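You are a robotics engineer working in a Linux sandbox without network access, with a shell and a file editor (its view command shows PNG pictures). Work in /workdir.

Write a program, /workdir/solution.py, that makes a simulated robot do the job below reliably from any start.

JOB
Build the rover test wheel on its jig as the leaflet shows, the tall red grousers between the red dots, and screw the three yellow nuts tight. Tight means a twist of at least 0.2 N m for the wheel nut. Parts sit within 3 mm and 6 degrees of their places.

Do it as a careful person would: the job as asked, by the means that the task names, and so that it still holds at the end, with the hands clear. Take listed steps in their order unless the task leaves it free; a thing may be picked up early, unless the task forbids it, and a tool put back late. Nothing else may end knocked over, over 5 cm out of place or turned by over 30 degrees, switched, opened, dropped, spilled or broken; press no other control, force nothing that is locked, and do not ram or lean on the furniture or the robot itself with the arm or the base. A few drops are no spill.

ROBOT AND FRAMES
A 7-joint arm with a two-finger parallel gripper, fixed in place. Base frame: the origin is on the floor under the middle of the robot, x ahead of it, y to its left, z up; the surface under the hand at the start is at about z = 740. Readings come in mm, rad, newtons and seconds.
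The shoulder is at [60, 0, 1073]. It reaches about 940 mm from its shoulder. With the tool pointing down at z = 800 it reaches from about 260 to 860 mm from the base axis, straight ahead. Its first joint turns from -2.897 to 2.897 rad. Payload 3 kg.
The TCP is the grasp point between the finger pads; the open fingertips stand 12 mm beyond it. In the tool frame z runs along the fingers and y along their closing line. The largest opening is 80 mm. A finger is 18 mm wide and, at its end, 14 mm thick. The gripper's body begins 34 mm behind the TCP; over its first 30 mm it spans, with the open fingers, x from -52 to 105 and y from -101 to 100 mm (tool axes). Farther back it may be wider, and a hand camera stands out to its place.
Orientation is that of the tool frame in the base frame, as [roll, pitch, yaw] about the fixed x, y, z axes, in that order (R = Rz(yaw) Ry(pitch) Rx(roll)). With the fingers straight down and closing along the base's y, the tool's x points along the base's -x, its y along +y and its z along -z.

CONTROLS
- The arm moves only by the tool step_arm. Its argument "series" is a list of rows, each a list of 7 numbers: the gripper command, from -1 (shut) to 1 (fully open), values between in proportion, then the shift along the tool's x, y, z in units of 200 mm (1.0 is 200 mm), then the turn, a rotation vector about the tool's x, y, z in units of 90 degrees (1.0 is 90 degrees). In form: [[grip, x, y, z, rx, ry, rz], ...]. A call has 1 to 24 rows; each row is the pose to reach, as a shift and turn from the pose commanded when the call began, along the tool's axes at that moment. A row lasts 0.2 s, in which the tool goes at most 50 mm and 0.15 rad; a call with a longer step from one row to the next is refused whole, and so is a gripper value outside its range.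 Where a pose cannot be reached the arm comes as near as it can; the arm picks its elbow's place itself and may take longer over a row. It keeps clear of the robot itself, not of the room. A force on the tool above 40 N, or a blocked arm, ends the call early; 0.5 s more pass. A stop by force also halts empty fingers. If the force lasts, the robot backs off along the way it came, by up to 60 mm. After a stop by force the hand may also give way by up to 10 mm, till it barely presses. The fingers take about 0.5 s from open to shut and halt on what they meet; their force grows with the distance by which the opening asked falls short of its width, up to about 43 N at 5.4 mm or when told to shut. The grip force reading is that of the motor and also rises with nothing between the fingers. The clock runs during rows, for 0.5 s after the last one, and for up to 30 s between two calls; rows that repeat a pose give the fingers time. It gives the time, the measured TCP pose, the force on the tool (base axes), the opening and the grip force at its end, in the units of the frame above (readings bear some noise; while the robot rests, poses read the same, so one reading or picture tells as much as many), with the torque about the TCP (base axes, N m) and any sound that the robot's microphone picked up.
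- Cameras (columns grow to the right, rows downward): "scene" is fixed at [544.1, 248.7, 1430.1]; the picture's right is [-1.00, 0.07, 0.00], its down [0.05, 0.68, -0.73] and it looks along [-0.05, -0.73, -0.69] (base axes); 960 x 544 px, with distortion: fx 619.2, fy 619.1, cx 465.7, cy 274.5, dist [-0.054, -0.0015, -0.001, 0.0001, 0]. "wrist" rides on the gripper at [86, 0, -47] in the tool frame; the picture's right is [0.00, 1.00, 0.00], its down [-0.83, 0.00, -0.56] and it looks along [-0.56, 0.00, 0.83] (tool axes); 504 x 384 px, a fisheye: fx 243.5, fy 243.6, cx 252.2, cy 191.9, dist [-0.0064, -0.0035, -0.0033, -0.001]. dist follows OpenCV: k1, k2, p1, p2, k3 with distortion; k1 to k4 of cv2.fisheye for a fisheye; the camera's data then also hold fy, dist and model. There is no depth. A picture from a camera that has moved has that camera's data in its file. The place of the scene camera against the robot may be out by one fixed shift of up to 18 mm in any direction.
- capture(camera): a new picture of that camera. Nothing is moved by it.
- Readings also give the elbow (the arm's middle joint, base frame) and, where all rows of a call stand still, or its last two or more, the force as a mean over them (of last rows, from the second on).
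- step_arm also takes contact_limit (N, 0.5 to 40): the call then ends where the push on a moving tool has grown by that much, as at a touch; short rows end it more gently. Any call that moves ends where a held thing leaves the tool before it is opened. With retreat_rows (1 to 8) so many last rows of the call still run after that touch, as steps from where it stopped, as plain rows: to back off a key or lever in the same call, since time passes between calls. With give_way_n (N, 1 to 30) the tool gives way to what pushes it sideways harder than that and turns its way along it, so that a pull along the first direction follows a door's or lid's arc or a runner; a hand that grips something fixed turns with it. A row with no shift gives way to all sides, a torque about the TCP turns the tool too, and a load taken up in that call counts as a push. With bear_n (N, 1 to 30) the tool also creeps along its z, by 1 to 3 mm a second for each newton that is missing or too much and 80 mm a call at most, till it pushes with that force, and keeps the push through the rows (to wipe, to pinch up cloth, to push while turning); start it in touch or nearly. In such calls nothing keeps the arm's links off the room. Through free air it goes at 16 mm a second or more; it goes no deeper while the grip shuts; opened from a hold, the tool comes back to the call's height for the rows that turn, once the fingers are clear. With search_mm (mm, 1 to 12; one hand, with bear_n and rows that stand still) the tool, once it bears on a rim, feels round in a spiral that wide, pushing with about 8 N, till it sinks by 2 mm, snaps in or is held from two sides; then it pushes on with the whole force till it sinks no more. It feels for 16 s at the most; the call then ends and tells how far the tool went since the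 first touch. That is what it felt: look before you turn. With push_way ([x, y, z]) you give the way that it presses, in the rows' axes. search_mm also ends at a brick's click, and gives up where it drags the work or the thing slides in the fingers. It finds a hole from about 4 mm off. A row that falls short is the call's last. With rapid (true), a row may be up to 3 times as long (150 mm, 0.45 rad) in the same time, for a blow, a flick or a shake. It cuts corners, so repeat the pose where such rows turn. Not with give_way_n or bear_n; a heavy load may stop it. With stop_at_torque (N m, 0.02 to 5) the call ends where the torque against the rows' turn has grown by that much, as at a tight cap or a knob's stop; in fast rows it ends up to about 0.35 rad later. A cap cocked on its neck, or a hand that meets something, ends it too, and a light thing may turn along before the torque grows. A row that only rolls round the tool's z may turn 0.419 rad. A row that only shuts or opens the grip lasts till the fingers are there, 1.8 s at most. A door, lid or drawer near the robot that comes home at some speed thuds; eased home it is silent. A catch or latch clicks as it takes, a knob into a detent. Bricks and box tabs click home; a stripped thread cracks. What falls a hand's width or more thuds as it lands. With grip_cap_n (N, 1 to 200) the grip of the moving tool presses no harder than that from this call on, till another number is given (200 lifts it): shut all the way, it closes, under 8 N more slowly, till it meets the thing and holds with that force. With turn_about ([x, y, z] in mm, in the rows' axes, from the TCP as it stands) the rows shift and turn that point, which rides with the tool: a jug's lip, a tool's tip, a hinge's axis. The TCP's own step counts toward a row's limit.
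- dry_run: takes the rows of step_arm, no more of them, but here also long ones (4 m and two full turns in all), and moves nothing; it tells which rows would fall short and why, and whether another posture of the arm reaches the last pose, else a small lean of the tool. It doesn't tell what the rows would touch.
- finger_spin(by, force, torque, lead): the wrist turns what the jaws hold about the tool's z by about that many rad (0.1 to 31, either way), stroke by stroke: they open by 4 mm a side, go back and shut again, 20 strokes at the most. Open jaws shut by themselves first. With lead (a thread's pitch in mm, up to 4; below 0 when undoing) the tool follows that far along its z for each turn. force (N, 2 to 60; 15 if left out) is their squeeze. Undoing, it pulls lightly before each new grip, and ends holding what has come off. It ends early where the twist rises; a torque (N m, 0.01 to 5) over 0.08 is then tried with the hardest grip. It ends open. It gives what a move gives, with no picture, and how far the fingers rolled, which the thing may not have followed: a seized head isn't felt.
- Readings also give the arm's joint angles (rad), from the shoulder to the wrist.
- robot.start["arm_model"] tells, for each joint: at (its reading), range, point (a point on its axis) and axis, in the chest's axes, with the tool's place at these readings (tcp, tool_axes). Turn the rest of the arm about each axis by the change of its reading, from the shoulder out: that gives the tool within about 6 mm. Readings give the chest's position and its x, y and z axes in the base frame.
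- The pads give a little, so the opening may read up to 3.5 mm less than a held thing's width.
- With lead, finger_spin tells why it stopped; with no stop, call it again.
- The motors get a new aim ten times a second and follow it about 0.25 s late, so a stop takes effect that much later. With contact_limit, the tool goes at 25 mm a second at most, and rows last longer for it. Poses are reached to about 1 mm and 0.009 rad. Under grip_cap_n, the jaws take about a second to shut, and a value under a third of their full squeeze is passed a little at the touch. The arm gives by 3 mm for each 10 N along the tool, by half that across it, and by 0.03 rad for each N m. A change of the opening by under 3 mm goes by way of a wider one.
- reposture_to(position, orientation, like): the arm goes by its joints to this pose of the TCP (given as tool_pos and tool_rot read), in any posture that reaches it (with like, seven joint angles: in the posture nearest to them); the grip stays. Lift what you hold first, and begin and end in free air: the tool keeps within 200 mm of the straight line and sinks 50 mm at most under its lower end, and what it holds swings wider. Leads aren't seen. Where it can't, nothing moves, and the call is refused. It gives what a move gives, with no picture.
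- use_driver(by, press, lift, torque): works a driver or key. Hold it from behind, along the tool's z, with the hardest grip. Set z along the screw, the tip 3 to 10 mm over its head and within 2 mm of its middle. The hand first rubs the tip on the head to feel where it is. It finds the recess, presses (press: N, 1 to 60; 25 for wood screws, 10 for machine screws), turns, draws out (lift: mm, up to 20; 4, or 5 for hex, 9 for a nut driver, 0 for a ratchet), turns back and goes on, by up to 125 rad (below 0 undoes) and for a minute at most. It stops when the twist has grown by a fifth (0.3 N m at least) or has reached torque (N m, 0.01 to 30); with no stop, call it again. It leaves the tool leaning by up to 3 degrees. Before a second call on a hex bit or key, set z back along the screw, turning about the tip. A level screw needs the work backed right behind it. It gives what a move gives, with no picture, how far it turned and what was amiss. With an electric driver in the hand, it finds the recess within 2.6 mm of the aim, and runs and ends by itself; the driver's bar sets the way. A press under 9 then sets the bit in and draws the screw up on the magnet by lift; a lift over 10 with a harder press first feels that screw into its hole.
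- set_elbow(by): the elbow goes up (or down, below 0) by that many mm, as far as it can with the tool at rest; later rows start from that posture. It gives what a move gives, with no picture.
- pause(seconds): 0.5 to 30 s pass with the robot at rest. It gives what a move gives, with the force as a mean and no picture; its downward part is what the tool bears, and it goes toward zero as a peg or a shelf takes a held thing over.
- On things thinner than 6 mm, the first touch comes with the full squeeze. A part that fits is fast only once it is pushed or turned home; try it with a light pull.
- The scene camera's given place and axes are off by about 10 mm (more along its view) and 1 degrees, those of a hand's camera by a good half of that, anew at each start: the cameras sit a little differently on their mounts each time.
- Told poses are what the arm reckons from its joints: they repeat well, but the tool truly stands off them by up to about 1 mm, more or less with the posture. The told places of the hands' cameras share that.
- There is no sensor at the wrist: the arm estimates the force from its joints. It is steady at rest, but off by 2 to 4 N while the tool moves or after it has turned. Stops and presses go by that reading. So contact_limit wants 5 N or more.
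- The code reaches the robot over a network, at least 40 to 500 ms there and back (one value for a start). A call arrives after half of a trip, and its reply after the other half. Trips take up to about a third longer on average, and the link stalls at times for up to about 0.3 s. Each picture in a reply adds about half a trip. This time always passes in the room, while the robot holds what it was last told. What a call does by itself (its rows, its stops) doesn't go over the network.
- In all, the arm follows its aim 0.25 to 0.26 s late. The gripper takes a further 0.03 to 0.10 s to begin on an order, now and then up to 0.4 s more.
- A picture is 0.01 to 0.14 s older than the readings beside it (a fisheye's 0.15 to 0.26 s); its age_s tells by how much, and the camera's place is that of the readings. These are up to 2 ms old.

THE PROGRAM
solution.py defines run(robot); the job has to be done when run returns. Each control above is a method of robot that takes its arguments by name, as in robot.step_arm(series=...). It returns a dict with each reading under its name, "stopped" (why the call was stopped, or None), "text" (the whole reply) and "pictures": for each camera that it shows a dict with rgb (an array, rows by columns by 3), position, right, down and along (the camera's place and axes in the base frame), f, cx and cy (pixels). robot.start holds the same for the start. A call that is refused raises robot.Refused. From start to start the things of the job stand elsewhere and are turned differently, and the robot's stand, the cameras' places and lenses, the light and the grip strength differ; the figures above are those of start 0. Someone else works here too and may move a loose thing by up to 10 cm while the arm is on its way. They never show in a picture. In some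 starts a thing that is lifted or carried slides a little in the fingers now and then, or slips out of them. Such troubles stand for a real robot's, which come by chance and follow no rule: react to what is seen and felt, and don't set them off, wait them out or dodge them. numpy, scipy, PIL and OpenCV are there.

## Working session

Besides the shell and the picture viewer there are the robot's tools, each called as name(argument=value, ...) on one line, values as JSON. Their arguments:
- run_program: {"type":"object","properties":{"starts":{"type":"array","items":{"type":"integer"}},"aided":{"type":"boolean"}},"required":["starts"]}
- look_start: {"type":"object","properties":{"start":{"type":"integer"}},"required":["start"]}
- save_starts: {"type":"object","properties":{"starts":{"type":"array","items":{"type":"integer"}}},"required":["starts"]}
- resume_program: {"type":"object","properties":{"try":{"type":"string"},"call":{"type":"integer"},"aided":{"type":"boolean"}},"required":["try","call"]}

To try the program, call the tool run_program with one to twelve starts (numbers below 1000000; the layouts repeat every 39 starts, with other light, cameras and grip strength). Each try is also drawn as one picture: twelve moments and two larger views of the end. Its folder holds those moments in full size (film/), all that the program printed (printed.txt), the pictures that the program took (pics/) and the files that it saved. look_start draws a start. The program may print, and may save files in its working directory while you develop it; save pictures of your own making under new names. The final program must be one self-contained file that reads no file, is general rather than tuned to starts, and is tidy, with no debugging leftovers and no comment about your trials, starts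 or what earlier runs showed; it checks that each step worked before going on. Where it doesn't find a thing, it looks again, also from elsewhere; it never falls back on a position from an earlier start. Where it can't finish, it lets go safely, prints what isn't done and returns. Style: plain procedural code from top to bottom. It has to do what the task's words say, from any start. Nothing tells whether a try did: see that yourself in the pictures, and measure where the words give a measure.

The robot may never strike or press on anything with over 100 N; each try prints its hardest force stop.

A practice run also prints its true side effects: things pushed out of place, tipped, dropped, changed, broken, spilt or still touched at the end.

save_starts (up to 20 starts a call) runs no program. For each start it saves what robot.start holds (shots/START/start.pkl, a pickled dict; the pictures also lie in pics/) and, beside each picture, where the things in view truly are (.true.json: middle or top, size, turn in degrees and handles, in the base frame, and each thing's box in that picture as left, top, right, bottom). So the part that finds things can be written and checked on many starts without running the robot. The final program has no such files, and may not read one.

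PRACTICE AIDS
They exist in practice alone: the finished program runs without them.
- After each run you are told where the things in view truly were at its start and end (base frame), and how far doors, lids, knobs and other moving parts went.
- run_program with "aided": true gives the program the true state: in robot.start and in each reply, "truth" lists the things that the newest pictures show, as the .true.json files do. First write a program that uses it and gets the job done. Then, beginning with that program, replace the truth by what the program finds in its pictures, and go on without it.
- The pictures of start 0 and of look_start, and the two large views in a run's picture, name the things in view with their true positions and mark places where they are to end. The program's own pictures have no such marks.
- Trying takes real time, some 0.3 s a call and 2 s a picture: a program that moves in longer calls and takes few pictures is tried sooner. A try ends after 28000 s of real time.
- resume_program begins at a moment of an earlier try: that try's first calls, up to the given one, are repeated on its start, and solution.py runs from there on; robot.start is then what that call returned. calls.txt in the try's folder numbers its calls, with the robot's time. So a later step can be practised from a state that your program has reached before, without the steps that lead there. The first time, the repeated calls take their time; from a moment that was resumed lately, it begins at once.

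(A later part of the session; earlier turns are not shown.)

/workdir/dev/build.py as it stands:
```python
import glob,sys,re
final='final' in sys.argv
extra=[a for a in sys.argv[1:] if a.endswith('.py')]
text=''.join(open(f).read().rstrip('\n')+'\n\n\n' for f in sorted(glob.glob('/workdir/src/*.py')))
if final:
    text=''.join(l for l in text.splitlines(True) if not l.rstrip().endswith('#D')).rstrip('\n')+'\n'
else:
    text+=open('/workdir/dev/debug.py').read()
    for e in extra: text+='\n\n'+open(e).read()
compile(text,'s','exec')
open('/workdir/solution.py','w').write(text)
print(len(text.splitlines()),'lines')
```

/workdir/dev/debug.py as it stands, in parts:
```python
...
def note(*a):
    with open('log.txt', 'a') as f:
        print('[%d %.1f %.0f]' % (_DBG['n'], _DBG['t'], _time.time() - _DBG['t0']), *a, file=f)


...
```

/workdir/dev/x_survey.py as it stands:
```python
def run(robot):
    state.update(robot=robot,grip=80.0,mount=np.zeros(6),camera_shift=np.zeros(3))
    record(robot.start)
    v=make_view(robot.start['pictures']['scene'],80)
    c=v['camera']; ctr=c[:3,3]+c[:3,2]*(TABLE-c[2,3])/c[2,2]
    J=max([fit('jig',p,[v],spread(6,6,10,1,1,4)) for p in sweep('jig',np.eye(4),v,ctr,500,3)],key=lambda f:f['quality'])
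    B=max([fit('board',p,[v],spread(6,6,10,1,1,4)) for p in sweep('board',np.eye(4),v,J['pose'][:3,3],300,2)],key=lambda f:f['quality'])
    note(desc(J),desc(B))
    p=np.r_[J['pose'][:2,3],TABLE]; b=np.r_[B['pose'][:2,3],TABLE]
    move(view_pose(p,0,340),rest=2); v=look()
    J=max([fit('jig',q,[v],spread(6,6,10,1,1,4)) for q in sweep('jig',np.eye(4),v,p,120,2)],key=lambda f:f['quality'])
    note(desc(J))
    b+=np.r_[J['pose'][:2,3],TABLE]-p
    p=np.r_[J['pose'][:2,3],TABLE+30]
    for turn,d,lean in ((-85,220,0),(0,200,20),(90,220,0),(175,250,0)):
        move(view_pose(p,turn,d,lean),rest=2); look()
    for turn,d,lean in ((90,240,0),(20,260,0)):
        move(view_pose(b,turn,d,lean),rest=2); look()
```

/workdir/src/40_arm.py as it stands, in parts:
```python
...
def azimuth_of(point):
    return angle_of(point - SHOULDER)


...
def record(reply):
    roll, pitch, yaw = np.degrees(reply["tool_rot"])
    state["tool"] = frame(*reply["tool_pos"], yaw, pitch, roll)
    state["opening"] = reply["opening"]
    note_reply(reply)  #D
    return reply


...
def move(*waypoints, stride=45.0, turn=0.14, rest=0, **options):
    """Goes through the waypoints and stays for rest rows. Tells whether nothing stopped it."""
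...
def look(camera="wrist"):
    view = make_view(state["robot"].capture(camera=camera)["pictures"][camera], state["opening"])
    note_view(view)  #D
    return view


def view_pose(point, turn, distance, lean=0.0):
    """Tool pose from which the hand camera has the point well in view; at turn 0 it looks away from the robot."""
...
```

run_program(starts=[0,1,2,3,5,8,12,14,15,20,26,32])

```text
start 0: the program ran to its end; ended at 27 s after 14 calls; force stops 0; side effects: none; picture: runs/010_start0/film.png
truly, at the start (base frame, mm): hub flange middle [666.0, -399.0, 752.0], turned -133.0 degrees; slotted rim middle [394.0, -234.0, 765.0], turned 157.0 degrees; tall grouser middle [379.0, -509.0, 768.0], turned -55.0 degrees; low grouser middle [418.0, -475.0, 768.0], turned -55.0 degrees; low grouser middle [333.0, -535.0, 768.0], turned -55.0 degrees; tall grouser middle [375.0, -594.0, 768.0], turned -55.0 degrees; low grouser middle [457.0, -529.0, 768.0], turned -55.0 degrees; low grouser middle [415.0, -559.0, 768.0], turned -55.0 degrees; tall grouser middle [499.0, -588.0, 768.0], turned -55.0 degrees; low grouser middle [454.0, -614.0, 768.0], turned -55.0 degrees; low grouser middle [411.0, -644.0, 768.0], turned -55.0 degrees; keeper disc middle [640.0, -209.0, 748.0], turned -23.0 degrees; wheel nut middle [380.0, -426.0, 759.0], turned 55.0 degrees; wheel nut middle [335.0, -447.0, 759.0], turned 35.0 degrees; wheel nut middle [290.0, -479.0, 759.0], turned 35.0 degrees
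truly, at the end (base frame, mm): hub flange middle [666.0, -399.0, 752.0], turned -133.0 degrees; slotted rim middle [394.0, -234.0, 765.0], turned 157.0 degrees; tall grouser middle [379.0, -509.0, 768.0], turned -55.0 degrees; low grouser middle [418.0, -475.0, 768.0], turned -55.0 degrees; low grouser middle [333.0, -535.0, 768.0], turned -55.0 degrees; tall grouser middle [375.0, -594.0, 768.0], turned -55.0 degrees; low grouser middle [457.0, -529.0, 768.0], turned -55.0 degrees; low grouser middle [415.0, -559.0, 768.0], turned -55.0 degrees; tall grouser middle [499.0, -588.0, 768.0], turned -55.0 degrees; low grouser middle [454.0, -614.0, 768.0], turned -55.0 degrees; low grouser middle [411.0, -644.0, 768.0], turned -55.0 degrees; keeper disc middle [640.0, -209.0, 748.0], turned -23.0 degrees; wheel nut middle [380.0, -426.0, 759.0], turned 55.0 degrees; wheel nut middle [335.0, -447.0, 759.0], turned 35.0 degrees; wheel nut middle [290.0, -479.0, 759.0], turned 35.0 degrees; parts board middle [396.0, -533.0, 748.0], turned -145.0 degrees

start 1: the program ran to its end; ended at 29 s after 14 calls; force stops 0; side effects: none; picture: runs/010_start1/film.png
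truly, at the start (base frame, mm): hub flange middle [610.0, 564.0, 752.0], turned 41.0 degrees; slotted rim middle [271.0, 321.0, 765.0], turned -58.0 degrees; tall grouser middle [660.0, 325.0, 768.0], turned 57.0 degrees; low grouser middle [613.0, 349.0, 768.0], turned 57.0 degrees; low grouser middle [700.0, 291.0, 768.0], turned 57.0 degrees; tall grouser middle [740.0, 352.0, 768.0], turned 57.0 degrees; low grouser middle [650.0, 405.0, 768.0], turned 57.0 degrees; low grouser middle [693.0, 376.0, 768.0], turned 57.0 degrees; tall grouser middle [690.0, 465.0, 768.0], turned 57.0 degrees; low grouser middle [730.0, 432.0, 768.0], turned 57.0 degrees; low grouser middle [774.0, 403.0, 768.0], turned 57.0 degrees; keeper disc middle [380.0, 562.0, 748.0], turned -109.0 degrees; wheel nut middle [566.0, 314.0, 759.0], turned 68.0 degrees; wheel nut middle [618.0, 261.0, 759.0], turned 147.0 degrees; wheel nut middle [664.0, 231.0, 759.0], turned 147.0 degrees
truly, at the end (base frame, mm): hub flange middle [610.0, 564.0, 752.0], turned 41.0 degrees; slotted rim middle [271.0, 321.0, 765.0], turned -58.0 degrees; tall grouser middle [660.0, 325.0, 768.0], turned 57.0 degrees; low grouser middle [613.0, 349.0, 768.0], turned 57.0 degrees; low grouser middle [700.0, 291.0, 768.0], turned 57.0 degrees; tall grouser middle [740.0, 352.0, 768.0], turned 57.0 degrees; low grouser middle [650.0, 405.0, 768.0], turned 57.0 degrees; low grouser middle [693.0, 376.0, 768.0], turned 57.0 degrees; tall grouser middle [690.0, 465.0, 768.0], turned 57.0 degrees; low grouser middle [730.0, 432.0, 768.0], turned 57.0 degrees; low grouser middle [774.0, 403.0, 768.0], turned 57.0 degrees; keeper disc middle [380.0, 562.0, 748.0], turned -109.0 degrees; wheel nut middle [566.0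, 314.0, 759.0], turned 68.0 degrees; wheel nut middle [618.0, 261.0, 759.0], turned 147.0 degrees; wheel nut middle [664.0, 231.0, 759.0], turned 147.0 degrees; parts board middle [675.0, 349.0, 748.0], turned -33.0 degrees

start 2: the program ran to its end; ended at 25 s after 14 calls; force stops 0; side effects: none; picture: runs/010_start2/film.png
truly, at the start (base frame, mm): hub flange middle [557.0, 599.0, 752.0], turned -126.0 degrees; slotted rim middle [360.0, 365.0, 765.0], turned 67.0 degrees; tall grouser middle [588.0, 309.0, 768.0], turned 50.0 degrees; low grouser middle [544.0, 338.0, 768.0], turned 50.0 degrees; low grouser middle [624.0, 271.0, 768.0], turned 50.0 degrees; tall grouser middle [671.0, 326.0, 768.0], turned 50.0 degrees; low grouser middle [588.0, 389.0, 768.0], turned 50.0 degrees; low grouser middle [627.0, 356.0, 768.0], turned 50.0 degrees; tall grouser middle [634.0, 445.0, 768.0], turned 50.0 degrees; low grouser middle [671.0, 407.0, 768.0], turned 50.0 degrees; low grouser middle [710.0, 373.0, 768.0], turned 50.0 degrees; keeper disc middle [362.0, 677.0, 748.0], turned 10.0 degrees; wheel nut middle [496.0, 286.0, 759.0], turned 140.0 degrees; wheel nut middle [538.0, 250.0, 759.0], turned 140.0 degrees; wheel nut middle [576.0, 227.0, 759.0], turned 150.0 degrees; sample tin middle [677.0, 175.0, 757.0], turned -38.0 degrees
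truly, at the end (base frame, mm): hub flange middle [557.0, 599.0, 752.0], turned -126.0 degrees; slotted rim middle [360.0, 365.0, 765.0], turned 67.0 degrees; tall grouser middle [588.0, 309.0, 768.0], turned 50.0 degrees; low grouser middle [544.0, 338.0, 768.0], turned 50.0 degrees; low grouser middle [624.0, 271.0, 768.0], turned 50.0 degrees; tall grouser middle [671.0, 326.0, 768.0], turned 50.0 degrees; low grouser middle [588.0, 389.0, 768.0], turned 50.0 degrees; low grouser middle [627.0, 356.0, 768.0], turned 50.0 degrees; tall grouser middle [634.0, 445.0, 768.0], turned 50.0 degrees; low grouser middle [671.0, 407.0, 768.0], turned 50.0 degrees; low grouser middle [710.0, 373.0, 768.0], turned 50.0 degrees; keeper disc middle [362.0, 677.0, 748.0], turned 10.0 degrees; wheel nut middle [496.0, 286.0, 759.0], turned 140.0 degrees; wheel nut middle [538.0, 250.0, 759.0], turned 140.0 degrees; wheel nut middle [576.0, 227.0, 759.0], turned 150.0 degrees; parts board middle [606.0, 331.0, 748.0], turned -40.0 degrees

start 3: the program ran to its end; ended at 27 s after 14 calls; force stops 0; side effects: none; picture: runs/010_start3/film.png
truly, at the start (base frame, mm): hub flange middle [-2.0, 481.0, 752.0], turned -156.0 degrees; slotted rim middle [-208.0, 538.0, 765.0], turned -161.0 degrees; tall grouser middle [180.0, 595.0, 768.0], turned 84.0 degrees; low grouser middle [127.0, 594.0, 768.0], turned 84.0 degrees; low grouser middle [231.0, 584.0, 768.0], turned 84.0 degrees; tall grouser middle [238.0, 656.0, 768.0], turned 84.0 degrees; low grouser middle [134.0, 661.0, 768.0], turned 84.0 degrees; low grouser middle [186.0, 656.0, 768.0], turned 84.0 degrees; tall grouser middle [141.0, 733.0, 768.0], turned 84.0 degrees; low grouser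 middle [192.0, 723.0, 768.0], turned 84.0 degrees; low grouser middle [244.0, 718.0, 768.0], turned 84.0 degrees; keeper disc middle [-268.0, 698.0, 748.0], turned 78.0 degrees; wheel nut middle [98.0, 529.0, 759.0], turned 30.0 degrees; wheel nut middle [161.0, 505.0, 759.0], turned 9.0 degrees; wheel nut middle [227.0, 514.0, 759.0], turned 174.0 degrees; parts board middle [183.0, 623.0, 748.0], turned -6.0 degrees
truly, at the end (base frame, mm): hub flange middle [-2.0, 481.0, 752.0], turned -156.0 degrees; slotted rim middle [-208.0, 538.0, 765.0], turned -161.0 degrees; tall grouser middle [180.0, 595.0, 768.0], turned 84.0 degrees; low grouser middle [127.0, 594.0, 768.0], turned 84.0 degrees; low grouser middle [231.0, 584.0, 768.0], turned 84.0 degrees; tall grouser middle [238.0, 656.0, 768.0], turned 84.0 degrees; low grouser middle [134.0, 661.0, 768.0], turned 84.0 degrees; low grouser middle [186.0, 656.0, 768.0], turned 84.0 degrees; tall grouser middle [141.0, 733.0, 768.0], turned 84.0 degrees; low grouser middle [192.0, 723.0, 768.0], turned 84.0 degrees; low grouser middle [244.0, 718.0, 768.0], turned 84.0 degrees; keeper disc middle [-268.0, 698.0, 748.0], turned 78.0 degrees; wheel nut middle [98.0, 529.0, 759.0], turned 30.0 degrees; wheel nut middle [161.0, 505.0, 759.0], turned 9.0 degrees; wheel nut middle [227.0, 514.0, 759.0], turned 174.0 degrees; parts board middle [183.0, 623.0, 748.0], turned -6.0 degrees

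start 5: the program ran to its end; ended at 26 s after 14 calls; force stops 0; side effects: none; picture: runs/010_start5/film.png
truly, at the start (base frame, mm): hub flange middle [223.0, 769.0, 752.0], turned -96.0 degrees; slotted rim middle [-16.0, 563.0, 765.0], turned 165.0 degrees; tall grouser middle [402.0, 587.0, 768.0], turned 104.0 degrees; low grouser middle [353.0, 570.0, 768.0], turned 104.0 degrees; low grouser middle [454.0, 594.0, 768.0], turned 104.0 degrees; tall grouser middle [437.0, 665.0, 768.0], turned 104.0 degrees; low grouser middle [337.0, 635.0, 768.0], turned 104.0 degrees; low grouser middle [388.0, 647.0, 768.0], turned 104.0 degrees; tall grouser middle [320.0, 705.0, 768.0], turned 104.0 degrees; low grouser middle [372.0, 712.0, 768.0], turned 104.0 degrees; low grouser middle [422.0, 724.0, 768.0], turned 104.0 degrees; keeper disc middle [-20.0, 735.0, 748.0], turned 46.0 degrees; wheel nut middle [366.0, 500.0, 759.0], turned -166.0 degrees; wheel nut middle [420.0, 513.0, 759.0], turned -166.0 degrees; wheel nut middle [479.0, 546.0, 759.0], turned -52.0 degrees
truly, at the end (base frame, mm): hub flange middle [223.0, 769.0, 752.0], turned -96.0 degrees; slotted rim middle [-16.0, 563.0, 765.0], turned 165.0 degrees; tall grouser middle [402.0, 587.0, 768.0], turned 104.0 degrees; low grouser middle [353.0, 570.0, 768.0], turned 104.0 degrees; low grouser middle [454.0, 594.0, 768.0], turned 104.0 degrees; tall grouser middle [437.0, 665.0, 768.0], turned 104.0 degrees; low grouser middle [337.0, 635.0, 768.0], turned 104.0 degrees; low grouser middle [388.0, 647.0, 768.0], turned 104.0 degrees; tall grouser middle [320.0, 705.0, 768.0], turned 104.0 degrees; low grouser middle [372.0, 712.0, 768.0], turned 104.0 degrees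; low grouser middle [422.0, 724.0, 768.0], turned 104.0 degrees; keeper disc middle [-20.0, 735.0, 748.0], turned 46.0 degrees; wheel nut middle [366.0, 500.0, 759.0], turned -166.0 degrees; wheel nut middle [420.0, 513.0, 759.0], turned -166.0 degrees; wheel nut middle [479.0, 546.0, 759.0], turned -52.0 degrees; parts board middle [395.0, 615.0, 748.0], turned 14.0 degrees

start 8: the program ran to its end; ended at 28 s after 14 calls; force stops 0; side effects: none; picture: runs/010_start8/film.png
truly, at the start (base frame, mm): hub flange middle [556.0, 669.0, 752.0], turned 63.0 degrees; slotted rim middle [375.0, 401.0, 765.0], turned 44.0 degrees; tall grouser middle [595.0, 365.0, 768.0], turned 46.0 degrees; low grouser middle [553.0, 397.0, 768.0], turned 46.0 degrees; low grouser middle [628.0, 325.0, 768.0], turned 46.0 degrees; tall grouser middle [678.0, 378.0, 768.0], turned 46.0 degrees; low grouser middle [599.0, 446.0, 768.0], turned 46.0 degrees; low grouser middle [637.0, 410.0, 768.0], turned 46.0 degrees; tall grouser middle [649.0, 498.0, 768.0], turned 46.0 degrees; low grouser middle [683.0, 458.0, 768.0], turned 46.0 degrees; low grouser middle [721.0, 422.0, 768.0], turned 46.0 degrees; keeper disc middle [412.0, 763.0, 748.0], turned -157.0 degrees; wheel nut middle [484.0, 348.0, 759.0], turned 136.0 degrees; wheel nut middle [542.0, 310.0, 759.0], turned 136.0 degrees; wheel nut middle [582.0, 272.0, 759.0], turned 136.0 degrees
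truly, at the end (base frame, mm): hub flange middle [556.0, 669.0, 752.0], turned 63.0 degrees; slotted rim middle [375.0, 401.0, 765.0], turned 44.0 degrees; tall grouser middle [595.0, 365.0, 768.0], turned 46.0 degrees; low grouser middle [553.0, 397.0, 768.0], turned 46.0 degrees; low grouser middle [628.0, 325.0, 768.0], turned 46.0 degrees; tall grouser middle [678.0, 378.0, 768.0], turned 46.0 degrees; low grouser middle [599.0, 446.0, 768.0], turned 46.0 degrees; low grouser middle [637.0, 410.0, 768.0], turned 46.0 degrees; tall grouser middle [649.0, 498.0, 768.0], turned 46.0 degrees; low grouser middle [683.0, 458.0, 768.0], turned 46.0 degrees; low grouser middle [721.0, 422.0, 768.0], turned 46.0 degrees; keeper disc middle [412.0, 763.0, 748.0], turned -157.0 degrees; wheel nut middle [484.0, 348.0, 759.0], turned 136.0 degrees; wheel nut middle [542.0, 310.0, 759.0], turned 136.0 degrees; wheel nut middle [582.0, 272.0, 759.0], turned 136.0 degrees; parts board middle [614.0, 386.0, 748.0], turned -44.0 degrees

start 12: the program ran to its end; ended at 28 s after 14 calls; force stops 0; side effects: none; picture: runs/010_start12/film.png
truly, at the start (base frame, mm): hub flange middle [601.0, 568.0, 752.0], turned 26.0 degrees; slotted rim middle [335.0, 362.0, 765.0], turned 126.0 degrees; tall grouser middle [717.0, 219.0, 768.0], turned 51.0 degrees; low grouser middle [673.0, 247.0, 768.0], turned 51.0 degrees; low grouser middle [754.0, 182.0, 768.0], turned 51.0 degrees; tall grouser middle [799.0, 238.0, 768.0], turned 51.0 degrees; low grouser middle [715.0, 299.0, 768.0], turned 51.0 degrees; low grouser middle [755.0, 267.0, 768.0], turned 51.0 degrees; tall grouser middle [761.0, 356.0, 768.0], turned 51.0 degrees; low grouser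 middle [797.0, 319.0, 768.0], turned 51.0 degrees; low grouser middle [838.0, 286.0, 768.0], turned 51.0 degrees; keeper disc middle [472.0, 639.0, 748.0], turned -25.0 degrees; wheel nut middle [614.0, 205.0, 759.0], turned -107.0 degrees; wheel nut middle [669.0, 159.0, 759.0], turned 141.0 degrees; wheel nut middle [711.0, 125.0, 759.0], turned 141.0 degrees; sample tin middle [783.0, 69.0, 757.0], turned -38.0 degrees
truly, at the end (base frame, mm): hub flange middle [601.0, 568.0, 752.0], turned 26.0 degrees; slotted rim middle [335.0, 362.0, 765.0], turned 126.0 degrees; tall grouser middle [717.0, 219.0, 768.0], turned 51.0 degrees; low grouser middle [673.0, 247.0, 768.0], turned 51.0 degrees; low grouser middle [754.0, 182.0, 768.0], turned 51.0 degrees; tall grouser middle [799.0, 238.0, 768.0], turned 51.0 degrees; low grouser middle [715.0, 299.0, 768.0], turned 51.0 degrees; low grouser middle [755.0, 267.0, 768.0], turned 51.0 degrees; tall grouser middle [761.0, 356.0, 768.0], turned 51.0 degrees; low grouser middle [797.0, 319.0, 768.0], turned 51.0 degrees; low grouser middle [838.0, 286.0, 768.0], turned 51.0 degrees; keeper disc middle [472.0, 639.0, 748.0], turned -25.0 degrees; wheel nut middle [614.0, 205.0, 759.0], turned -107.0 degrees; wheel nut middle [669.0, 159.0, 759.0], turned 141.0 degrees; wheel nut middle [711.0, 125.0, 759.0], turned 141.0 degrees; parts board middle [735.0, 241.0, 748.0], turned -39.0 degrees

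start 14: the program ran to its end; ended at 10 s after 14 calls; force stops 0; side effects: none; picture: runs/010_start14/film.png
truly, at the start (base frame, mm): hub flange middle [58.0, 559.0, 752.0], turned 120.0 degrees; slotted rim middle [-96.0, 606.0, 765.0], turned -5.0 degrees; tall grouser middle [270.0, 559.0, 768.0], turned 83.0 degrees; low grouser middle [217.0, 560.0, 768.0], turned 83.0 degrees; low grouser middle [320.0, 548.0, 768.0], turned 83.0 degrees; tall grouser middle [329.0, 620.0, 768.0], turned 83.0 degrees; low grouser middle [225.0, 627.0, 768.0], turned 83.0 degrees; low grouser middle [277.0, 620.0, 768.0], turned 83.0 degrees; tall grouser middle [234.0, 699.0, 768.0], turned 83.0 degrees; low grouser middle [285.0, 687.0, 768.0], turned 83.0 degrees; low grouser middle [337.0, 681.0, 768.0], turned 83.0 degrees; keeper disc middle [-74.0, 783.0, 748.0], turned -164.0 degrees; wheel nut middle [210.0, 476.0, 759.0], turned -144.0 degrees; wheel nut middle [267.0, 472.0, 759.0], turned 140.0 degrees; wheel nut middle [315.0, 477.0, 759.0], turned 173.0 degrees
truly, at the end (base frame, mm): hub flange middle [58.0, 559.0, 752.0], turned 120.0 degrees; slotted rim middle [-96.0, 606.0, 765.0], turned -5.0 degrees; tall grouser middle [270.0, 559.0, 768.0], turned 83.0 degrees; low grouser middle [217.0, 560.0, 768.0], turned 83.0 degrees; low grouser middle [320.0, 548.0, 768.0], turned 83.0 degrees; tall grouser middle [329.0, 620.0, 768.0], turned 83.0 degrees; low grouser middle [225.0, 627.0, 768.0], turned 83.0 degrees; low grouser middle [277.0, 620.0, 768.0], turned 83.0 degrees; tall grouser middle [234.0, 699.0, 768.0], turned 83.0 degrees; low grouser middle [285.0, 687.0, 768.0], turned 83.0 degrees; low grouser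 middle [337.0, 681.0, 768.0], turned 83.0 degrees; keeper disc middle [-74.0, 783.0, 748.0], turned -164.0 degrees; wheel nut middle [210.0, 476.0, 759.0], turned -144.0 degrees; wheel nut middle [267.0, 472.0, 759.0], turned 140.0 degrees; wheel nut middle [315.0, 477.0, 759.0], turned 173.0 degrees; parts board middle [273.0, 588.0, 748.0], turned -7.0 degrees

start 15: the program ran to its end; ended at 26 s after 14 calls; force stops 0; side effects: none; picture: runs/010_start15/film.png
truly, at the start (base frame, mm): hub flange middle [512.0, 659.0, 752.0], turned -158.0 degrees; slotted rim middle [372.0, 397.0, 765.0], turned -24.0 degrees; tall grouser middle [693.0, 325.0, 768.0], turned 40.0 degrees; low grouser middle [655.0, 362.0, 768.0], turned 40.0 degrees; low grouser middle [722.0, 282.0, 768.0], turned 40.0 degrees; tall grouser middle [778.0, 329.0, 768.0], turned 40.0 degrees; low grouser middle [707.0, 405.0, 768.0], turned 40.0 degrees; low grouser middle [740.0, 365.0, 768.0], turned 40.0 degrees; tall grouser middle [762.0, 451.0, 768.0], turned 40.0 degrees; low grouser middle [791.0, 408.0, 768.0], turned 40.0 degrees; low grouser middle [825.0, 368.0, 768.0], turned 40.0 degrees; keeper disc middle [427.0, 776.0, 748.0], turned -33.0 degrees; wheel nut middle [599.0, 319.0, 759.0], turned 130.0 degrees; wheel nut middle [650.0, 282.0, 759.0], turned -180.0 degrees; wheel nut middle [670.0, 234.0, 759.0], turned 130.0 degrees
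truly, at the end (base frame, mm): hub flange middle [512.0, 659.0, 752.0], turned -158.0 degrees; slotted rim middle [372.0, 397.0, 765.0], turned -24.0 degrees; tall grouser middle [693.0, 325.0, 768.0], turned 40.0 degrees; low grouser middle [655.0, 362.0, 768.0], turned 40.0 degrees; low grouser middle [722.0, 282.0, 768.0], turned 40.0 degrees; tall grouser middle [778.0, 329.0, 768.0], turned 40.0 degrees; low grouser middle [707.0, 405.0, 768.0], turned 40.0 degrees; low grouser middle [740.0, 365.0, 768.0], turned 40.0 degrees; tall grouser middle [762.0, 451.0, 768.0], turned 40.0 degrees; low grouser middle [791.0, 408.0, 768.0], turned 40.0 degrees; low grouser middle [825.0, 368.0, 768.0], turned 40.0 degrees; keeper disc middle [427.0, 776.0, 748.0], turned -33.0 degrees; wheel nut middle [599.0, 319.0, 759.0], turned 130.0 degrees; wheel nut middle [650.0, 282.0, 759.0], turned -180.0 degrees; wheel nut middle [670.0, 234.0, 759.0], turned 130.0 degrees; parts board middle [715.0, 344.0, 748.0], turned -50.0 degrees

start 20: the program ran to its end; ended at 27 s after 14 calls; force stops 0; side effects: none; picture: runs/010_start20/film.png
truly, at the start (base frame, mm): hub flange middle [769.0, 234.0, 752.0], turned 4.0 degrees; slotted rim middle [450.0, 353.0, 765.0], turned 96.0 degrees; tall grouser middle [543.0, 87.0, 768.0], turned 1.0 degrees; low grouser middle [536.0, 139.0, 768.0], turned 1.0 degrees; low grouser middle [538.0, 35.0, 768.0], turned 1.0 degrees; tall grouser middle [611.0, 36.0, 768.0], turned 1.0 degrees; low grouser middle [603.0, 140.0, 768.0], turned 1.0 degrees; low grouser middle [604.0, 88.0, 768.0], turned 1.0 degrees; tall grouser middle [676.0, 142.0, 768.0], turned 1.0 degrees; low grouser middle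 [671.0, 89.0, 768.0], turned 1.0 degrees; low grouser middle [672.0, 37.0, 768.0], turned 1.0 degrees; keeper disc middle [722.0, 517.0, 748.0], turned -112.0 degrees; wheel nut middle [465.0, 141.0, 759.0], turned 91.0 degrees; wheel nut middle [466.0, 86.0, 759.0], turned 91.0 degrees; wheel nut middle [483.0, 16.0, 759.0], turned 56.0 degrees; sample tin middle [552.0, -143.0, 757.0], turned -102.0 degrees
truly, at the end (base frame, mm): hub flange middle [769.0, 234.0, 752.0], turned 4.0 degrees; slotted rim middle [450.0, 353.0, 765.0], turned 96.0 degrees; tall grouser middle [543.0, 87.0, 768.0], turned 1.0 degrees; low grouser middle [536.0, 139.0, 768.0], turned 1.0 degrees; low grouser middle [538.0, 35.0, 768.0], turned 1.0 degrees; tall grouser middle [611.0, 36.0, 768.0], turned 1.0 degrees; low grouser middle [603.0, 140.0, 768.0], turned 1.0 degrees; low grouser middle [604.0, 88.0, 768.0], turned 1.0 degrees; tall grouser middle [676.0, 142.0, 768.0], turned 1.0 degrees; low grouser middle [671.0, 89.0, 768.0], turned 1.0 degrees; low grouser middle [672.0, 37.0, 768.0], turned 1.0 degrees; keeper disc middle [722.0, 517.0, 748.0], turned -112.0 degrees; wheel nut middle [465.0, 141.0, 759.0], turned 91.0 degrees; wheel nut middle [466.0, 86.0, 759.0], turned 91.0 degrees; wheel nut middle [483.0, 16.0, 759.0], turned 56.0 degrees; parts board middle [571.0, 88.0, 748.0], turned -89.0 degrees

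start 26: the program ran to its end; ended at 28 s after 14 calls; force stops 0; side effects: none; picture: runs/010_start26/film.png
truly, at the start (base frame, mm): hub flange middle [6.0, 761.0, 752.0], turned 67.0 degrees; slotted rim middle [-64.0, 433.0, 765.0], turned -116.0 degrees; tall grouser middle [248.0, 604.0, 768.0], turned 104.0 degrees; low grouser middle [199.0, 586.0, 768.0], turned 104.0 degrees; low grouser middle [300.0, 611.0, 768.0], turned 104.0 degrees; tall grouser middle [282.0, 682.0, 768.0], turned 104.0 degrees; low grouser middle [182.0, 651.0, 768.0], turned 104.0 degrees; low grouser middle [233.0, 664.0, 768.0], turned 104.0 degrees; tall grouser middle [165.0, 721.0, 768.0], turned 104.0 degrees; low grouser middle [216.0, 729.0, 768.0], turned 104.0 degrees; low grouser middle [267.0, 741.0, 768.0], turned 104.0 degrees; keeper disc middle [-196.0, 677.0, 748.0], turned -120.0 degrees; wheel nut middle [228.0, 518.0, 759.0], turned -170.0 degrees; wheel nut middle [266.0, 530.0, 759.0], turned -166.0 degrees; wheel nut middle [320.0, 543.0, 759.0], turned -166.0 degrees; sample tin middle [405.0, 552.0, 757.0], turned 7.0 degrees
truly, at the end (base frame, mm): hub flange middle [6.0, 761.0, 752.0], turned 67.0 degrees; slotted rim middle [-64.0, 433.0, 765.0], turned -116.0 degrees; tall grouser middle [248.0, 604.0, 768.0], turned 104.0 degrees; low grouser middle [199.0, 586.0, 768.0], turned 104.0 degrees; low grouser middle [300.0, 611.0, 768.0], turned 104.0 degrees; tall grouser middle [282.0, 682.0, 768.0], turned 104.0 degrees; low grouser middle [182.0, 651.0, 768.0], turned 104.0 degrees; low grouser middle [233.0, 664.0, 768.0], turned 104.0 degrees; tall grouser middle [165.0, 721.0, 768.0], turned 104.0 degrees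; low grouser middle [216.0, 729.0, 768.0], turned 104.0 degrees; low grouser middle [267.0, 741.0, 768.0], turned 104.0 degrees; keeper disc middle [-196.0, 677.0, 748.0], turned -120.0 degrees; wheel nut middle [228.0, 518.0, 759.0], turned -170.0 degrees; wheel nut middle [266.0, 530.0, 759.0], turned -166.0 degrees; wheel nut middle [320.0, 543.0, 759.0], turned -166.0 degrees; parts board middle [241.0, 632.0, 748.0], turned 14.0 degrees

start 32: the program ran to its end; ended at 12 s after 14 calls; force stops 0; side effects: none; picture: runs/010_start32/film.png
truly, at the start (base frame, mm): hub flange middle [55.0, 774.0, 752.0], turned 90.0 degrees; slotted rim middle [-119.0, 455.0, 765.0], turned -13.0 degrees; tall grouser middle [217.0, 574.0, 768.0], turned 87.0 degrees; low grouser middle [164.0, 571.0, 768.0], turned 87.0 degrees; low grouser middle [268.0, 566.0, 768.0], turned 87.0 degrees; tall grouser middle [272.0, 638.0, 768.0], turned 87.0 degrees; low grouser middle [167.0, 638.0, 768.0], turned 87.0 degrees; low grouser middle [219.0, 635.0, 768.0], turned 87.0 degrees; tall grouser middle [171.0, 710.0, 768.0], turned 87.0 degrees; low grouser middle [222.0, 702.0, 768.0], turned 87.0 degrees; low grouser middle [274.0, 700.0, 768.0], turned 87.0 degrees; keeper disc middle [-235.0, 712.0, 748.0], turned 134.0 degrees; wheel nut middle [158.0, 500.0, 759.0], turned 177.0 degrees; wheel nut middle [215.0, 509.0, 759.0], turned 111.0 degrees; wheel nut middle [268.0, 495.0, 759.0], turned 177.0 degrees
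truly, at the end (base frame, mm): hub flange middle [55.0, 774.0, 752.0], turned 90.0 degrees; slotted rim middle [-119.0, 455.0, 765.0], turned -13.0 degrees; tall grouser middle [217.0, 574.0, 768.0], turned 87.0 degrees; low grouser middle [164.0, 571.0, 768.0], turned 87.0 degrees; low grouser middle [268.0, 566.0, 768.0], turned 87.0 degrees; tall grouser middle [272.0, 638.0, 768.0], turned 87.0 degrees; low grouser middle [167.0, 638.0, 768.0], turned 87.0 degrees; low grouser middle [219.0, 635.0, 768.0], turned 87.0 degrees; tall grouser middle [171.0, 710.0, 768.0], turned 87.0 degrees; low grouser middle [222.0, 702.0, 768.0], turned 87.0 degrees; low grouser middle [274.0, 700.0, 768.0], turned 87.0 degrees; keeper disc middle [-235.0, 712.0, 748.0], turned 134.0 degrees; wheel nut middle [158.0, 500.0, 759.0], turned 177.0 degrees; wheel nut middle [215.0, 509.0, 759.0], turned 111.0 degrees; wheel nut middle [268.0, 495.0, 759.0], turned 177.0 degrees; parts board middle [218.0, 602.0, 748.0], turned -3.0 degrees
```

```bash
cd /workdir; ls runs; cat runs/*start32/log.txt; ls -l --time-style=full-iso runs/*/log.txt; ls runs/*start32/pics; cat runs/*start32/calls.txt | cut -c1-150
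```

```text
003_start10
004_start10
005_start10
006_start10
007_start10
008_start10
009_start10
010_start0
010_start1
010_start12
010_start14
010_start15
010_start2
010_start20
010_start26
010_start3
010_start32
010_start5
010_start8
[0 0.0 0]     . [-223.8, 344.4, 1072.3] F [0.0, 0.0, 0.0] op 80.0 0.1 q [ 1.1 -0.7  1.1  2.4  0.6  1.2  1.8]  
[0 0.0 2] jig [-13.74 655.99 782.24] yaw -89.3 tilt 0.9 q 0.56 board [218.91 624.68 731.51] yaw 88.1 tilt 1.2 q 0.44
[1 4.8 5]     . [-68.8, 539.6, 1026.5] F [0.8, -0.1, 0.9] op 80.0 0.1 q [-0.  -1.2  1.4  2.   1.2  1.6 -0.2]  {'out of reach, approached as far as the arm can': "row 10 (row 10: the arm would meet the robot's body; short by 17.0 mm and 0.087 rad)"}
[2 4.8 7] jig [ -8.96 631.28 792.3 ] yaw -90.9 tilt 0.5 q 0.52
[3 6.2 9]     . [-68.8, 539.5, 1026.7] F [0.9, 0.4, 0.8] op 80.0 0.0 q [-0.  -1.2  1.4  2.   1.2  1.6 -0.2]  {'out of reach, approached as far as the arm can': "row 1 (row 1: the arm would meet the robot's body; short by 19.0 mm and 0.122 rad)"}
[5 7.2 11]     . [-68.9, 539.5, 1026.7] F [0.9, 0.3, 0.7] op 80.0 0.1 q [-0.  -1.2  1.4  2.   1.2  1.6 -0.2]  {'out of reach, approached as far as the arm can': "row 1 (row 1: the arm would meet the robot's body; short by 34.0 mm and 0.105 rad)"}
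[7 9.0 14]     . [-62.5, 549.3, 1015.8] F [2.5, -1.2, 2.0] op 80.0 0.1 q [-0.1 -1.5  1.3  2.   1.4  1.8 -0.4]  {'out of reach, approached as far as the arm can': "row 2 (row 2: the arm would meet the robot's body; short by 4.0 mm and 0.052 rad)"}
[9 10.0 18]     . [-62.5, 549.3, 1015.7] F [2.7, -0.7, 2.7] op 80.0 0.1 q [-0.1 -1.5  1.3  2.   1.4  1.8 -0.4]  {'out of reach, approached as far as the arm can': "row 1 (row 1: the arm would meet the robot's body; short by 5.0 mm and 0.122 rad)"}
[11 11.1 21]     . [-62.5, 549.3, 1015.7] F [2.8, -0.9, 2.3] op 80.0 0.1 q [-0.1 -1.5  1.3  2.   1.4  1.8 -0.4]  {'out of reach, approached as far as the arm can': "row 1 (row 1: the arm would meet the robot's body; short by 28.0 mm and 0.122 rad)"}
[13 12.1 23]     . [-62.5, 549.3, 1015.7] F [2.6, -0.9, 2.3] op 80.0 0.0 q [-0.1 -1.5  1.3  2.   1.4  1.8 -0.4]  {'out of reach, approached as far as the arm can': "row 1 (row 1: the arm would meet the robot's body; short by 43.0 mm and 0.035 rad)"}
-rw-r--r-- 1 agent agent 1102 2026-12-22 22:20:35.703538543 +0000 runs/010_start0/log.txt
-rw-r--r-- 1 agent agent 1078 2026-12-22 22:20:34.919538514 +0000 runs/010_start1/log.txt
-rw-r--r-- 1 agent agent 1076 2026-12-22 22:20:10.547537623 +0000 runs/010_start12/log.txt
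-rw-r--r-- 1 agent agent 2023 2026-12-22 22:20:09.903537600 +0000 runs/010_start14/log.txt
-rw-r--r-- 1 agent agent 1082 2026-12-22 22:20:11.487537657 +0000 runs/010_start15/log.txt
-rw-r--r-- 1 agent agent 1084 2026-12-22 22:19:51.747536936 +0000 runs/010_start2/log.txt
-rw-r--r-- 1 agent agent 1076 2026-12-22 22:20:15.939537820 +0000 runs/010_start20/log.txt
-rw-r--r-- 1 agent agent 1069 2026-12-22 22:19:53.675537006 +0000 runs/010_start26/log.txt
-rw-r--r-- 1 agent agent 1067 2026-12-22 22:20:33.792605585 +0000 runs/010_start3/log.txt
-rw-r--r-- 1 agent agent 2028 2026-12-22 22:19:46.583536747 +0000 runs/010_start32/log.txt
-rw-r--r-- 1 agent agent 1078 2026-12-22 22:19:52.683536970 +0000 runs/010_start5/log.txt
-rw-r--r-- 1 agent agent 1084 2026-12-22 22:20:36.727538580 +0000 runs/010_start8/log.txt
000_scene.json
000_scene.png
000_wrist.json
000_wrist.png
002_wrist.json
002_wrist.png
005_wrist.json
005_wrist.png
007_wrist.json
007_wrist.png
009_wrist.json
009_wrist.png
011_wrist.json
011_wrist.png
013_wrist.json
013_wrist.png
016_wrist.json
016_wrist.png
1 4.8 s step_arm
2 4.9 s capture
3 6.2 s step_arm
4 6.3 s capture
5 7.2 s step_arm
6 7.4 s capture
7 9.0 s step_arm
8 9.1 s capture
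9 10.0 s step_arm
10 10.1 s capture
11 11.1 s step_arm
12 11.2 s capture
13 12.1 s step_arm
14 12.2 s capture
```

```bash
cd /workdir && for s in 0 1 3 8 20 14; do echo $s; cut -c1-140 runs/010_start$s/log.txt; done
```

```text
0
[0 0.0 0]     . [417.2, -240.3, 1105.1] F [0.0, 0.0, 0.0] op 80.1 0.1 q [-0.1 -0.4 -0.4  2.4 -0.2  1.2 -0.4]  
[0 0.0 2] jig [ 520.24 -363.64  784.84] yaw -134.1 tilt 0.9 q 0.47 board [ 389.66 -519.03  740.53] yaw 125.6 tilt 1.4 q 0.46
[1 3.3 4]     . [488.1, -337.3, 1008.7] F [-1.3, 0.0, -1.2] op 80.1 0.0 q [-0.2  0.1 -0.5  2.2  0.   0.9 -0. ]  
[2 3.3 6] jig [ 523.99 -368.87  802.  ] yaw 134.6 tilt 0.2 q 0.50
[3 7.2 8]     . [522.1, -371.7, 927.1] F [-2.2, 1.4, -1.7] op 80.1 0.1 q [-0.1  0.4 -0.6  2.   0.3  0.8  1.3]  
[5 11.5 13]     . [569.4, -404.3, 897.0] F [-2.2, -0.3, -0.3] op 80.1 0.1 q [-0.5  0.7 -0.3  1.4  0.2  1.4 -0.1]  
[7 15.7 17]     . [526.5, -366.4, 927.0] F [-1.7, -0.1, -0.4] op 80.1 0.0 q [-0.6  0.3 -0.   2.   0.   0.8 -1.6]  
[9 19.3 21]     . [529.4, -374.6, 955.6] F [0.5, -1.2, 1.9] op 80.1 0.1 q [-0.8  0.3  0.2  2.  -0.1  0.9 -3. ]  
[11 23.5 24]     . [390.5, -527.0, 914.9] F [-0.8, -0.9, -0.7] op 80.1 0.1 q [-0.8  0.4 -0.2  1.9  0.1  0.8 -1.7]  
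[13 26.7 28]     . [383.3, -517.5, 934.6] F [-1.9, -0.1, -0.7] op 80.1 0.0 q [-0.6  0.4 -0.4  2.   0.2  0.8 -0.5]  
1
[0 0.0 0]     . [310.5, 447.9, 1088.6] F [0.0, 0.0, 0.0] op 79.9 0.1 q [ 1.1 -0.1  0.   2.2  0.   1.1  1.1]  
[0 0.0 1] jig [494.16 484.58 779.45] yaw -45.2 tilt 1.3 q 0.58 board [656.61 364.62 732.64] yaw 56.2 tilt 0.5 q 0.53
[1 3.6 4]     . [464.9, 453.0, 1008.4] F [-1.9, -0.2, 1.4] op 79.9 0.1 q [ 0.9  0.2 -0.1  1.9  0.   1.  -0. ]  
[2 3.6 6] jig [511.89 457.26 806.2 ] yaw 135.4 tilt 1.4 q 0.49
[3 7.9 8]     . [514.5, 456.8, 928.1] F [0.4, 2.3, -0.6] op 79.9 0.0 q [ 1.   0.5 -0.3  1.8  0.2  0.9  1.4]  
[5 12.4 12]     . [551.2, 499.4, 896.7] F [-2.5, -1.6, 1.7] op 79.9 0.0 q [ 0.8  0.9  0.   1.  -0.   1.5  0. ]  
[7 16.9 16]     . [508.6, 460.6, 927.5] F [-3.1, -1.1, 4.9] op 79.9 0.1 q [ 0.5  0.5  0.3  1.8 -0.2  0.9 -1.5]  
[9 20.8 21]     . [517.3, 463.6, 954.2] F [-4.7, -2.6, 3.6] op 79.9 0.1 q [ 0.3  0.5  0.5  1.8 -0.3  1.  -2.9]  
[11 25.1 24]     . [677.1, 335.4, 915.5] F [-3.9, -1.3, 4.1] op 79.9 0.0 q [ 0.4  0.6  0.2  1.5 -0.1  1.  -1.5]  
[13 28.7 28]     . [667.0, 329.3, 934.4] F [-2.0, 0.4, 2.1] op 79.9 0.0 q [ 0.6  0.6 -0.1  1.6  0.1  1.  -0.4]  
3
[0 0.0 0]     . [99.5, 514.5, 1030.0] F [0.0, 0.0, 0.0] op 80.0 0.1 q [ 1.5 -0.   0.   2.2  0.   0.9  1.5]  
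[0 0.0 1] jig [  3.79 631.24 778.27] yaw 179.6 tilt 0.6 q 0.52 board [188.24 598.23 748.78] yaw 84.4 tilt 1.1 q 0.56
[1 4.5 4]     . [7.2, 589.5, 1008.6] F [-0.4, 1.6, -1.0] op 80.0 0.1 q [ 1.5  0.2  0.2  2.  -0.1  1.   0. ]  
[2 4.5 6] jig [-16.02 633.23 786.15] yaw -89.2 tilt 0.4 q 0.53
[3 8.4 8]     . [-12.3, 633.8, 927.8] F [-0.4, -1.4, 1.1] op 80.0 0.0 q [1.7 0.4 0.  1.9 0.  0.8 1.5]  
[5 12.5 13]     . [-22.4, 690.1, 896.7] F [-1.1, 2.0, 0.0] op 80.0 0.1 q [ 1.6  0.9  0.2  1.1 -0.2  1.5  0.1]  
[7 16.6 17]     . [-19.6, 633.2, 927.3] F [-1.5, 3.7, -1.2] op 80.0 0.1 q [ 1.2  0.5  0.6  1.8 -0.3  0.9 -1.4]  
[9 20.1 22]     . [-15.7, 640.8, 955.5] F [0.0, 1.6, -0.5] op 80.0 0.0 q [ 1.   0.6  0.8  1.8 -0.5  1.  -2.8]  
[11 24.1 26]     . [172.9, 599.4, 915.9] F [-2.5, 4.5, -1.0] op 80.0 0.0 q [ 0.9  0.4  0.5  2.  -0.2  0.8 -1.4]  
[13 27.2 29]     . [170.2, 589.3, 934.0] F [-0.9, 2.1, 0.0] op 80.0 0.1 q [ 1.1  0.3  0.3  2.  -0.1  0.8 -0.3]  
8
[0 0.0 0]     . [298.6, 382.3, 1107.5] F [0.0, 0.0, 0.0] op 79.9 0.1 q [ 1.3 -0.3 -0.3  2.3 -0.1  1.1  1.1]  
[0 0.0 2] jig [476.32 568.01 795.34] yaw 135.0 tilt 2.7 q 0.43 board [615.67 384.05 739.79] yaw 46.5 tilt 1.3 q 0.50
[1 3.7 4]     . [449.3, 533.3, 1008.3] F [-2.1, -1.7, -2.7] op 79.9 0.1 q [ 1.2  0.4 -0.3  1.7  0.1  1.1 -0.1]  
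[2 3.7 6] jig [474.28 566.5  787.31] yaw -45.5 tilt 2.0 q 0.51
[3 7.7 8]     . [479.2, 563.9, 927.5] F [0.0, 0.1, -0.9] op 79.9 0.1 q [ 1.3  0.7 -0.5  1.5  0.4  1.   1.3]  
[5 12.0 13]     . [481.0, 572.2, 896.7] F [-1.2, 0.3, -1.3] op 79.9 0.0 q [ 1.   1.  -0.2  0.9  0.1  1.6 -0.1]  
[7 16.2 17]     . [472.7, 567.6, 927.7] F [-3.4, -2.4, -5.3] op 79.9 0.1 q [ 0.9  0.6  0.1  1.6 -0.1  1.  -1.5]  
[9 19.9 21]     . [481.3, 572.1, 955.2] F [-2.8, -1.7, -3.9] op 79.9 0.0 q [ 0.7  0.6  0.3  1.5 -0.2  1.1 -2.9]  
[11 24.2 24]     . [620.2, 379.2, 915.8] F [-1.5, -2.0, -3.2] op 79.9 0.0 q [ 0.7  0.6 -0.1  1.7  0.1  0.9 -1.6]  
[13 27.4 28]     . [610.4, 373.2, 935.3] F [-1.3, -0.9, -3.2] op 79.9 0.1 q [ 0.8  0.5 -0.3  1.7  0.2  0.9 -0.5]  
20
[0 0.0 0]     . [463.6, -246.2, 1049.9] F [0.0, 0.0, 0.0] op 80.1 0.1 q [ 0.4 -0.3 -0.9  2.3 -0.3  1.  -0.3]  
[0 0.0 1] jig [633.04 305.72 772.48] yaw 89.9 tilt 0.4 q 0.54 board [564.03  85.46 727.88] yaw 0.7 tilt 1.0 q 0.60
[1 4.7 4]     . [595.3, 286.9, 1008.0] F [-0.3, 0.3, -1.3] op 80.1 0.1 q [ 0.8  0.3 -0.4  1.9  0.1  1.  -0.1]  
[2 4.7 7] jig [632.61 309.49 795.57] yaw -179.6 tilt 0.2 q 0.56
[3 8.6 9]     . [634.7, 305.9, 927.5] F [0.3, -0.8, -3.6] op 80.1 0.1 q [ 1.   0.5 -0.5  1.8  0.3  0.9  1.3]  
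[5 12.6 14]     . [683.2, 336.8, 896.9] F [-0.3, -0.1, -1.2] op 80.1 0.1 q [ 0.6  1.  -0.2  0.9  0.1  1.6 -0.1]  
[7 16.7 18]     . [630.9, 312.7, 928.2] F [-0.5, 0.7, 0.6] op 80.1 0.0 q [ 0.5  0.5  0.1  1.8 -0.   0.9 -1.5]  
[9 20.2 23]     . [639.2, 312.1, 955.1] F [0.4, -2.0, 1.9] op 80.1 0.1 q [ 0.2  0.5  0.3  1.7 -0.2  1.  -3. ]  
[11 24.0 26]     . [564.6, 85.0, 914.5] F [1.5, -1.0, -0.2] op 80.1 0.1 q [ 0.2  0.1  0.   2.4  0.   0.7 -1.6]  
[13 27.1 30]     . [553.1, 83.5, 935.3] F [0.7, -0.5, 0.8] op 80.1 0.1 q [ 0.2  0.1 -0.1  2.4  0.   0.7 -0.4]  
14
[0 0.0 0]     . [-161.6, 339.6, 1093.0] F [0.0, 0.0, 0.0] op 80.0 0.0 q [ 1.1 -0.8  0.9  2.4  0.6  1.3  1.6]  
[0 0.0 1] jig [ 72.49 680.09 790.2 ] yaw -89.1 tilt 0.8 q 0.57 board [261.83 583.23 739.9 ] yaw 84.0 tilt 0.6 q 0.67
[1 3.6 3]     . [-88.8, 432.6, 1066.7] F [0.5, -0.9, 1.8] op 80.0 0.1 q [ 0.2 -1.4  1.1  2.3  1.2  1.8  0.6]  {'out of reach, approached as 
[2 3.6 5] jig [ 85.45 693.82 791.63] yaw -179.8 tilt 1.1 q 0.53
[3 5.4 7]     . [-23.8, 528.1, 1016.3] F [-0.2, -1.5, 2.0] op 80.0 0.0 q [-0.1 -1.4  1.3  2.1  1.3  1.7  0.6]  {'out of reach, approached as
[5 6.3 10]     . [-24.0, 527.7, 1016.4] F [0.0, -1.1, 1.9] op 80.0 0.1 q [-0.1 -1.4  1.3  2.1  1.3  1.7  0.6]  {'out of reach, approached as
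[7 7.3 14]     . [-24.0, 527.7, 1016.4] F [0.0, -0.7, 1.8] op 80.0 0.0 q [-0.1 -1.4  1.3  2.1  1.3  1.7  0.6]  {'out of reach, approached as
[9 8.3 17]     . [-24.0, 527.7, 1016.4] F [0.0, -0.7, 1.9] op 80.0 0.1 q [-0.1 -1.4  1.3  2.1  1.3  1.7  0.6]  {'out of reach, approached as
[11 9.3 20]     . [-24.0, 527.7, 1016.4] F [-0.2, -0.5, 1.7] op 80.0 0.1 q [-0.1 -1.4  1.3  2.1  1.3  1.7  0.6]  {'out of reach, approached 
[13 10.2 22]     . [-24.0, 527.7, 1016.4] F [-0.1, -0.5, 1.8] op 80.0 0.0 q [-0.1 -1.4  1.3  2.1  1.3  1.7  0.6]  {'out of reach, approached
```

```bash
cd /workdir && python3 - <<'E'
s=open('dev/x_survey.py').read()
s=s.replace("    move(view_pose(p,0,340),rest=2); v=look()","""    T=view_pose(p,0,340)
    record(robot.reposture_to(position=T[:3,3].tolist(),orientation=Rotation.from_matrix(T[:3,:3]).as_euler('xyz').tolist(),like=[float(np.radians(azimuth_of(p))),0.3,0,1.9,0,1,0]))
    move(T,rest=1); v=look()""")
s=s.replace("        move(view_pose(p,turn,d,lean),rest=2); look()","        move(view_pose(p,turn,d,lean),rest=2); look(); r=record(robot.set_elbow(by=100)); note(r['elbow'])")
open('dev/x_survey.py','w').write(s)
E
python3 dev/build.py dev/x_survey.py
```

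```text
662 lines
```

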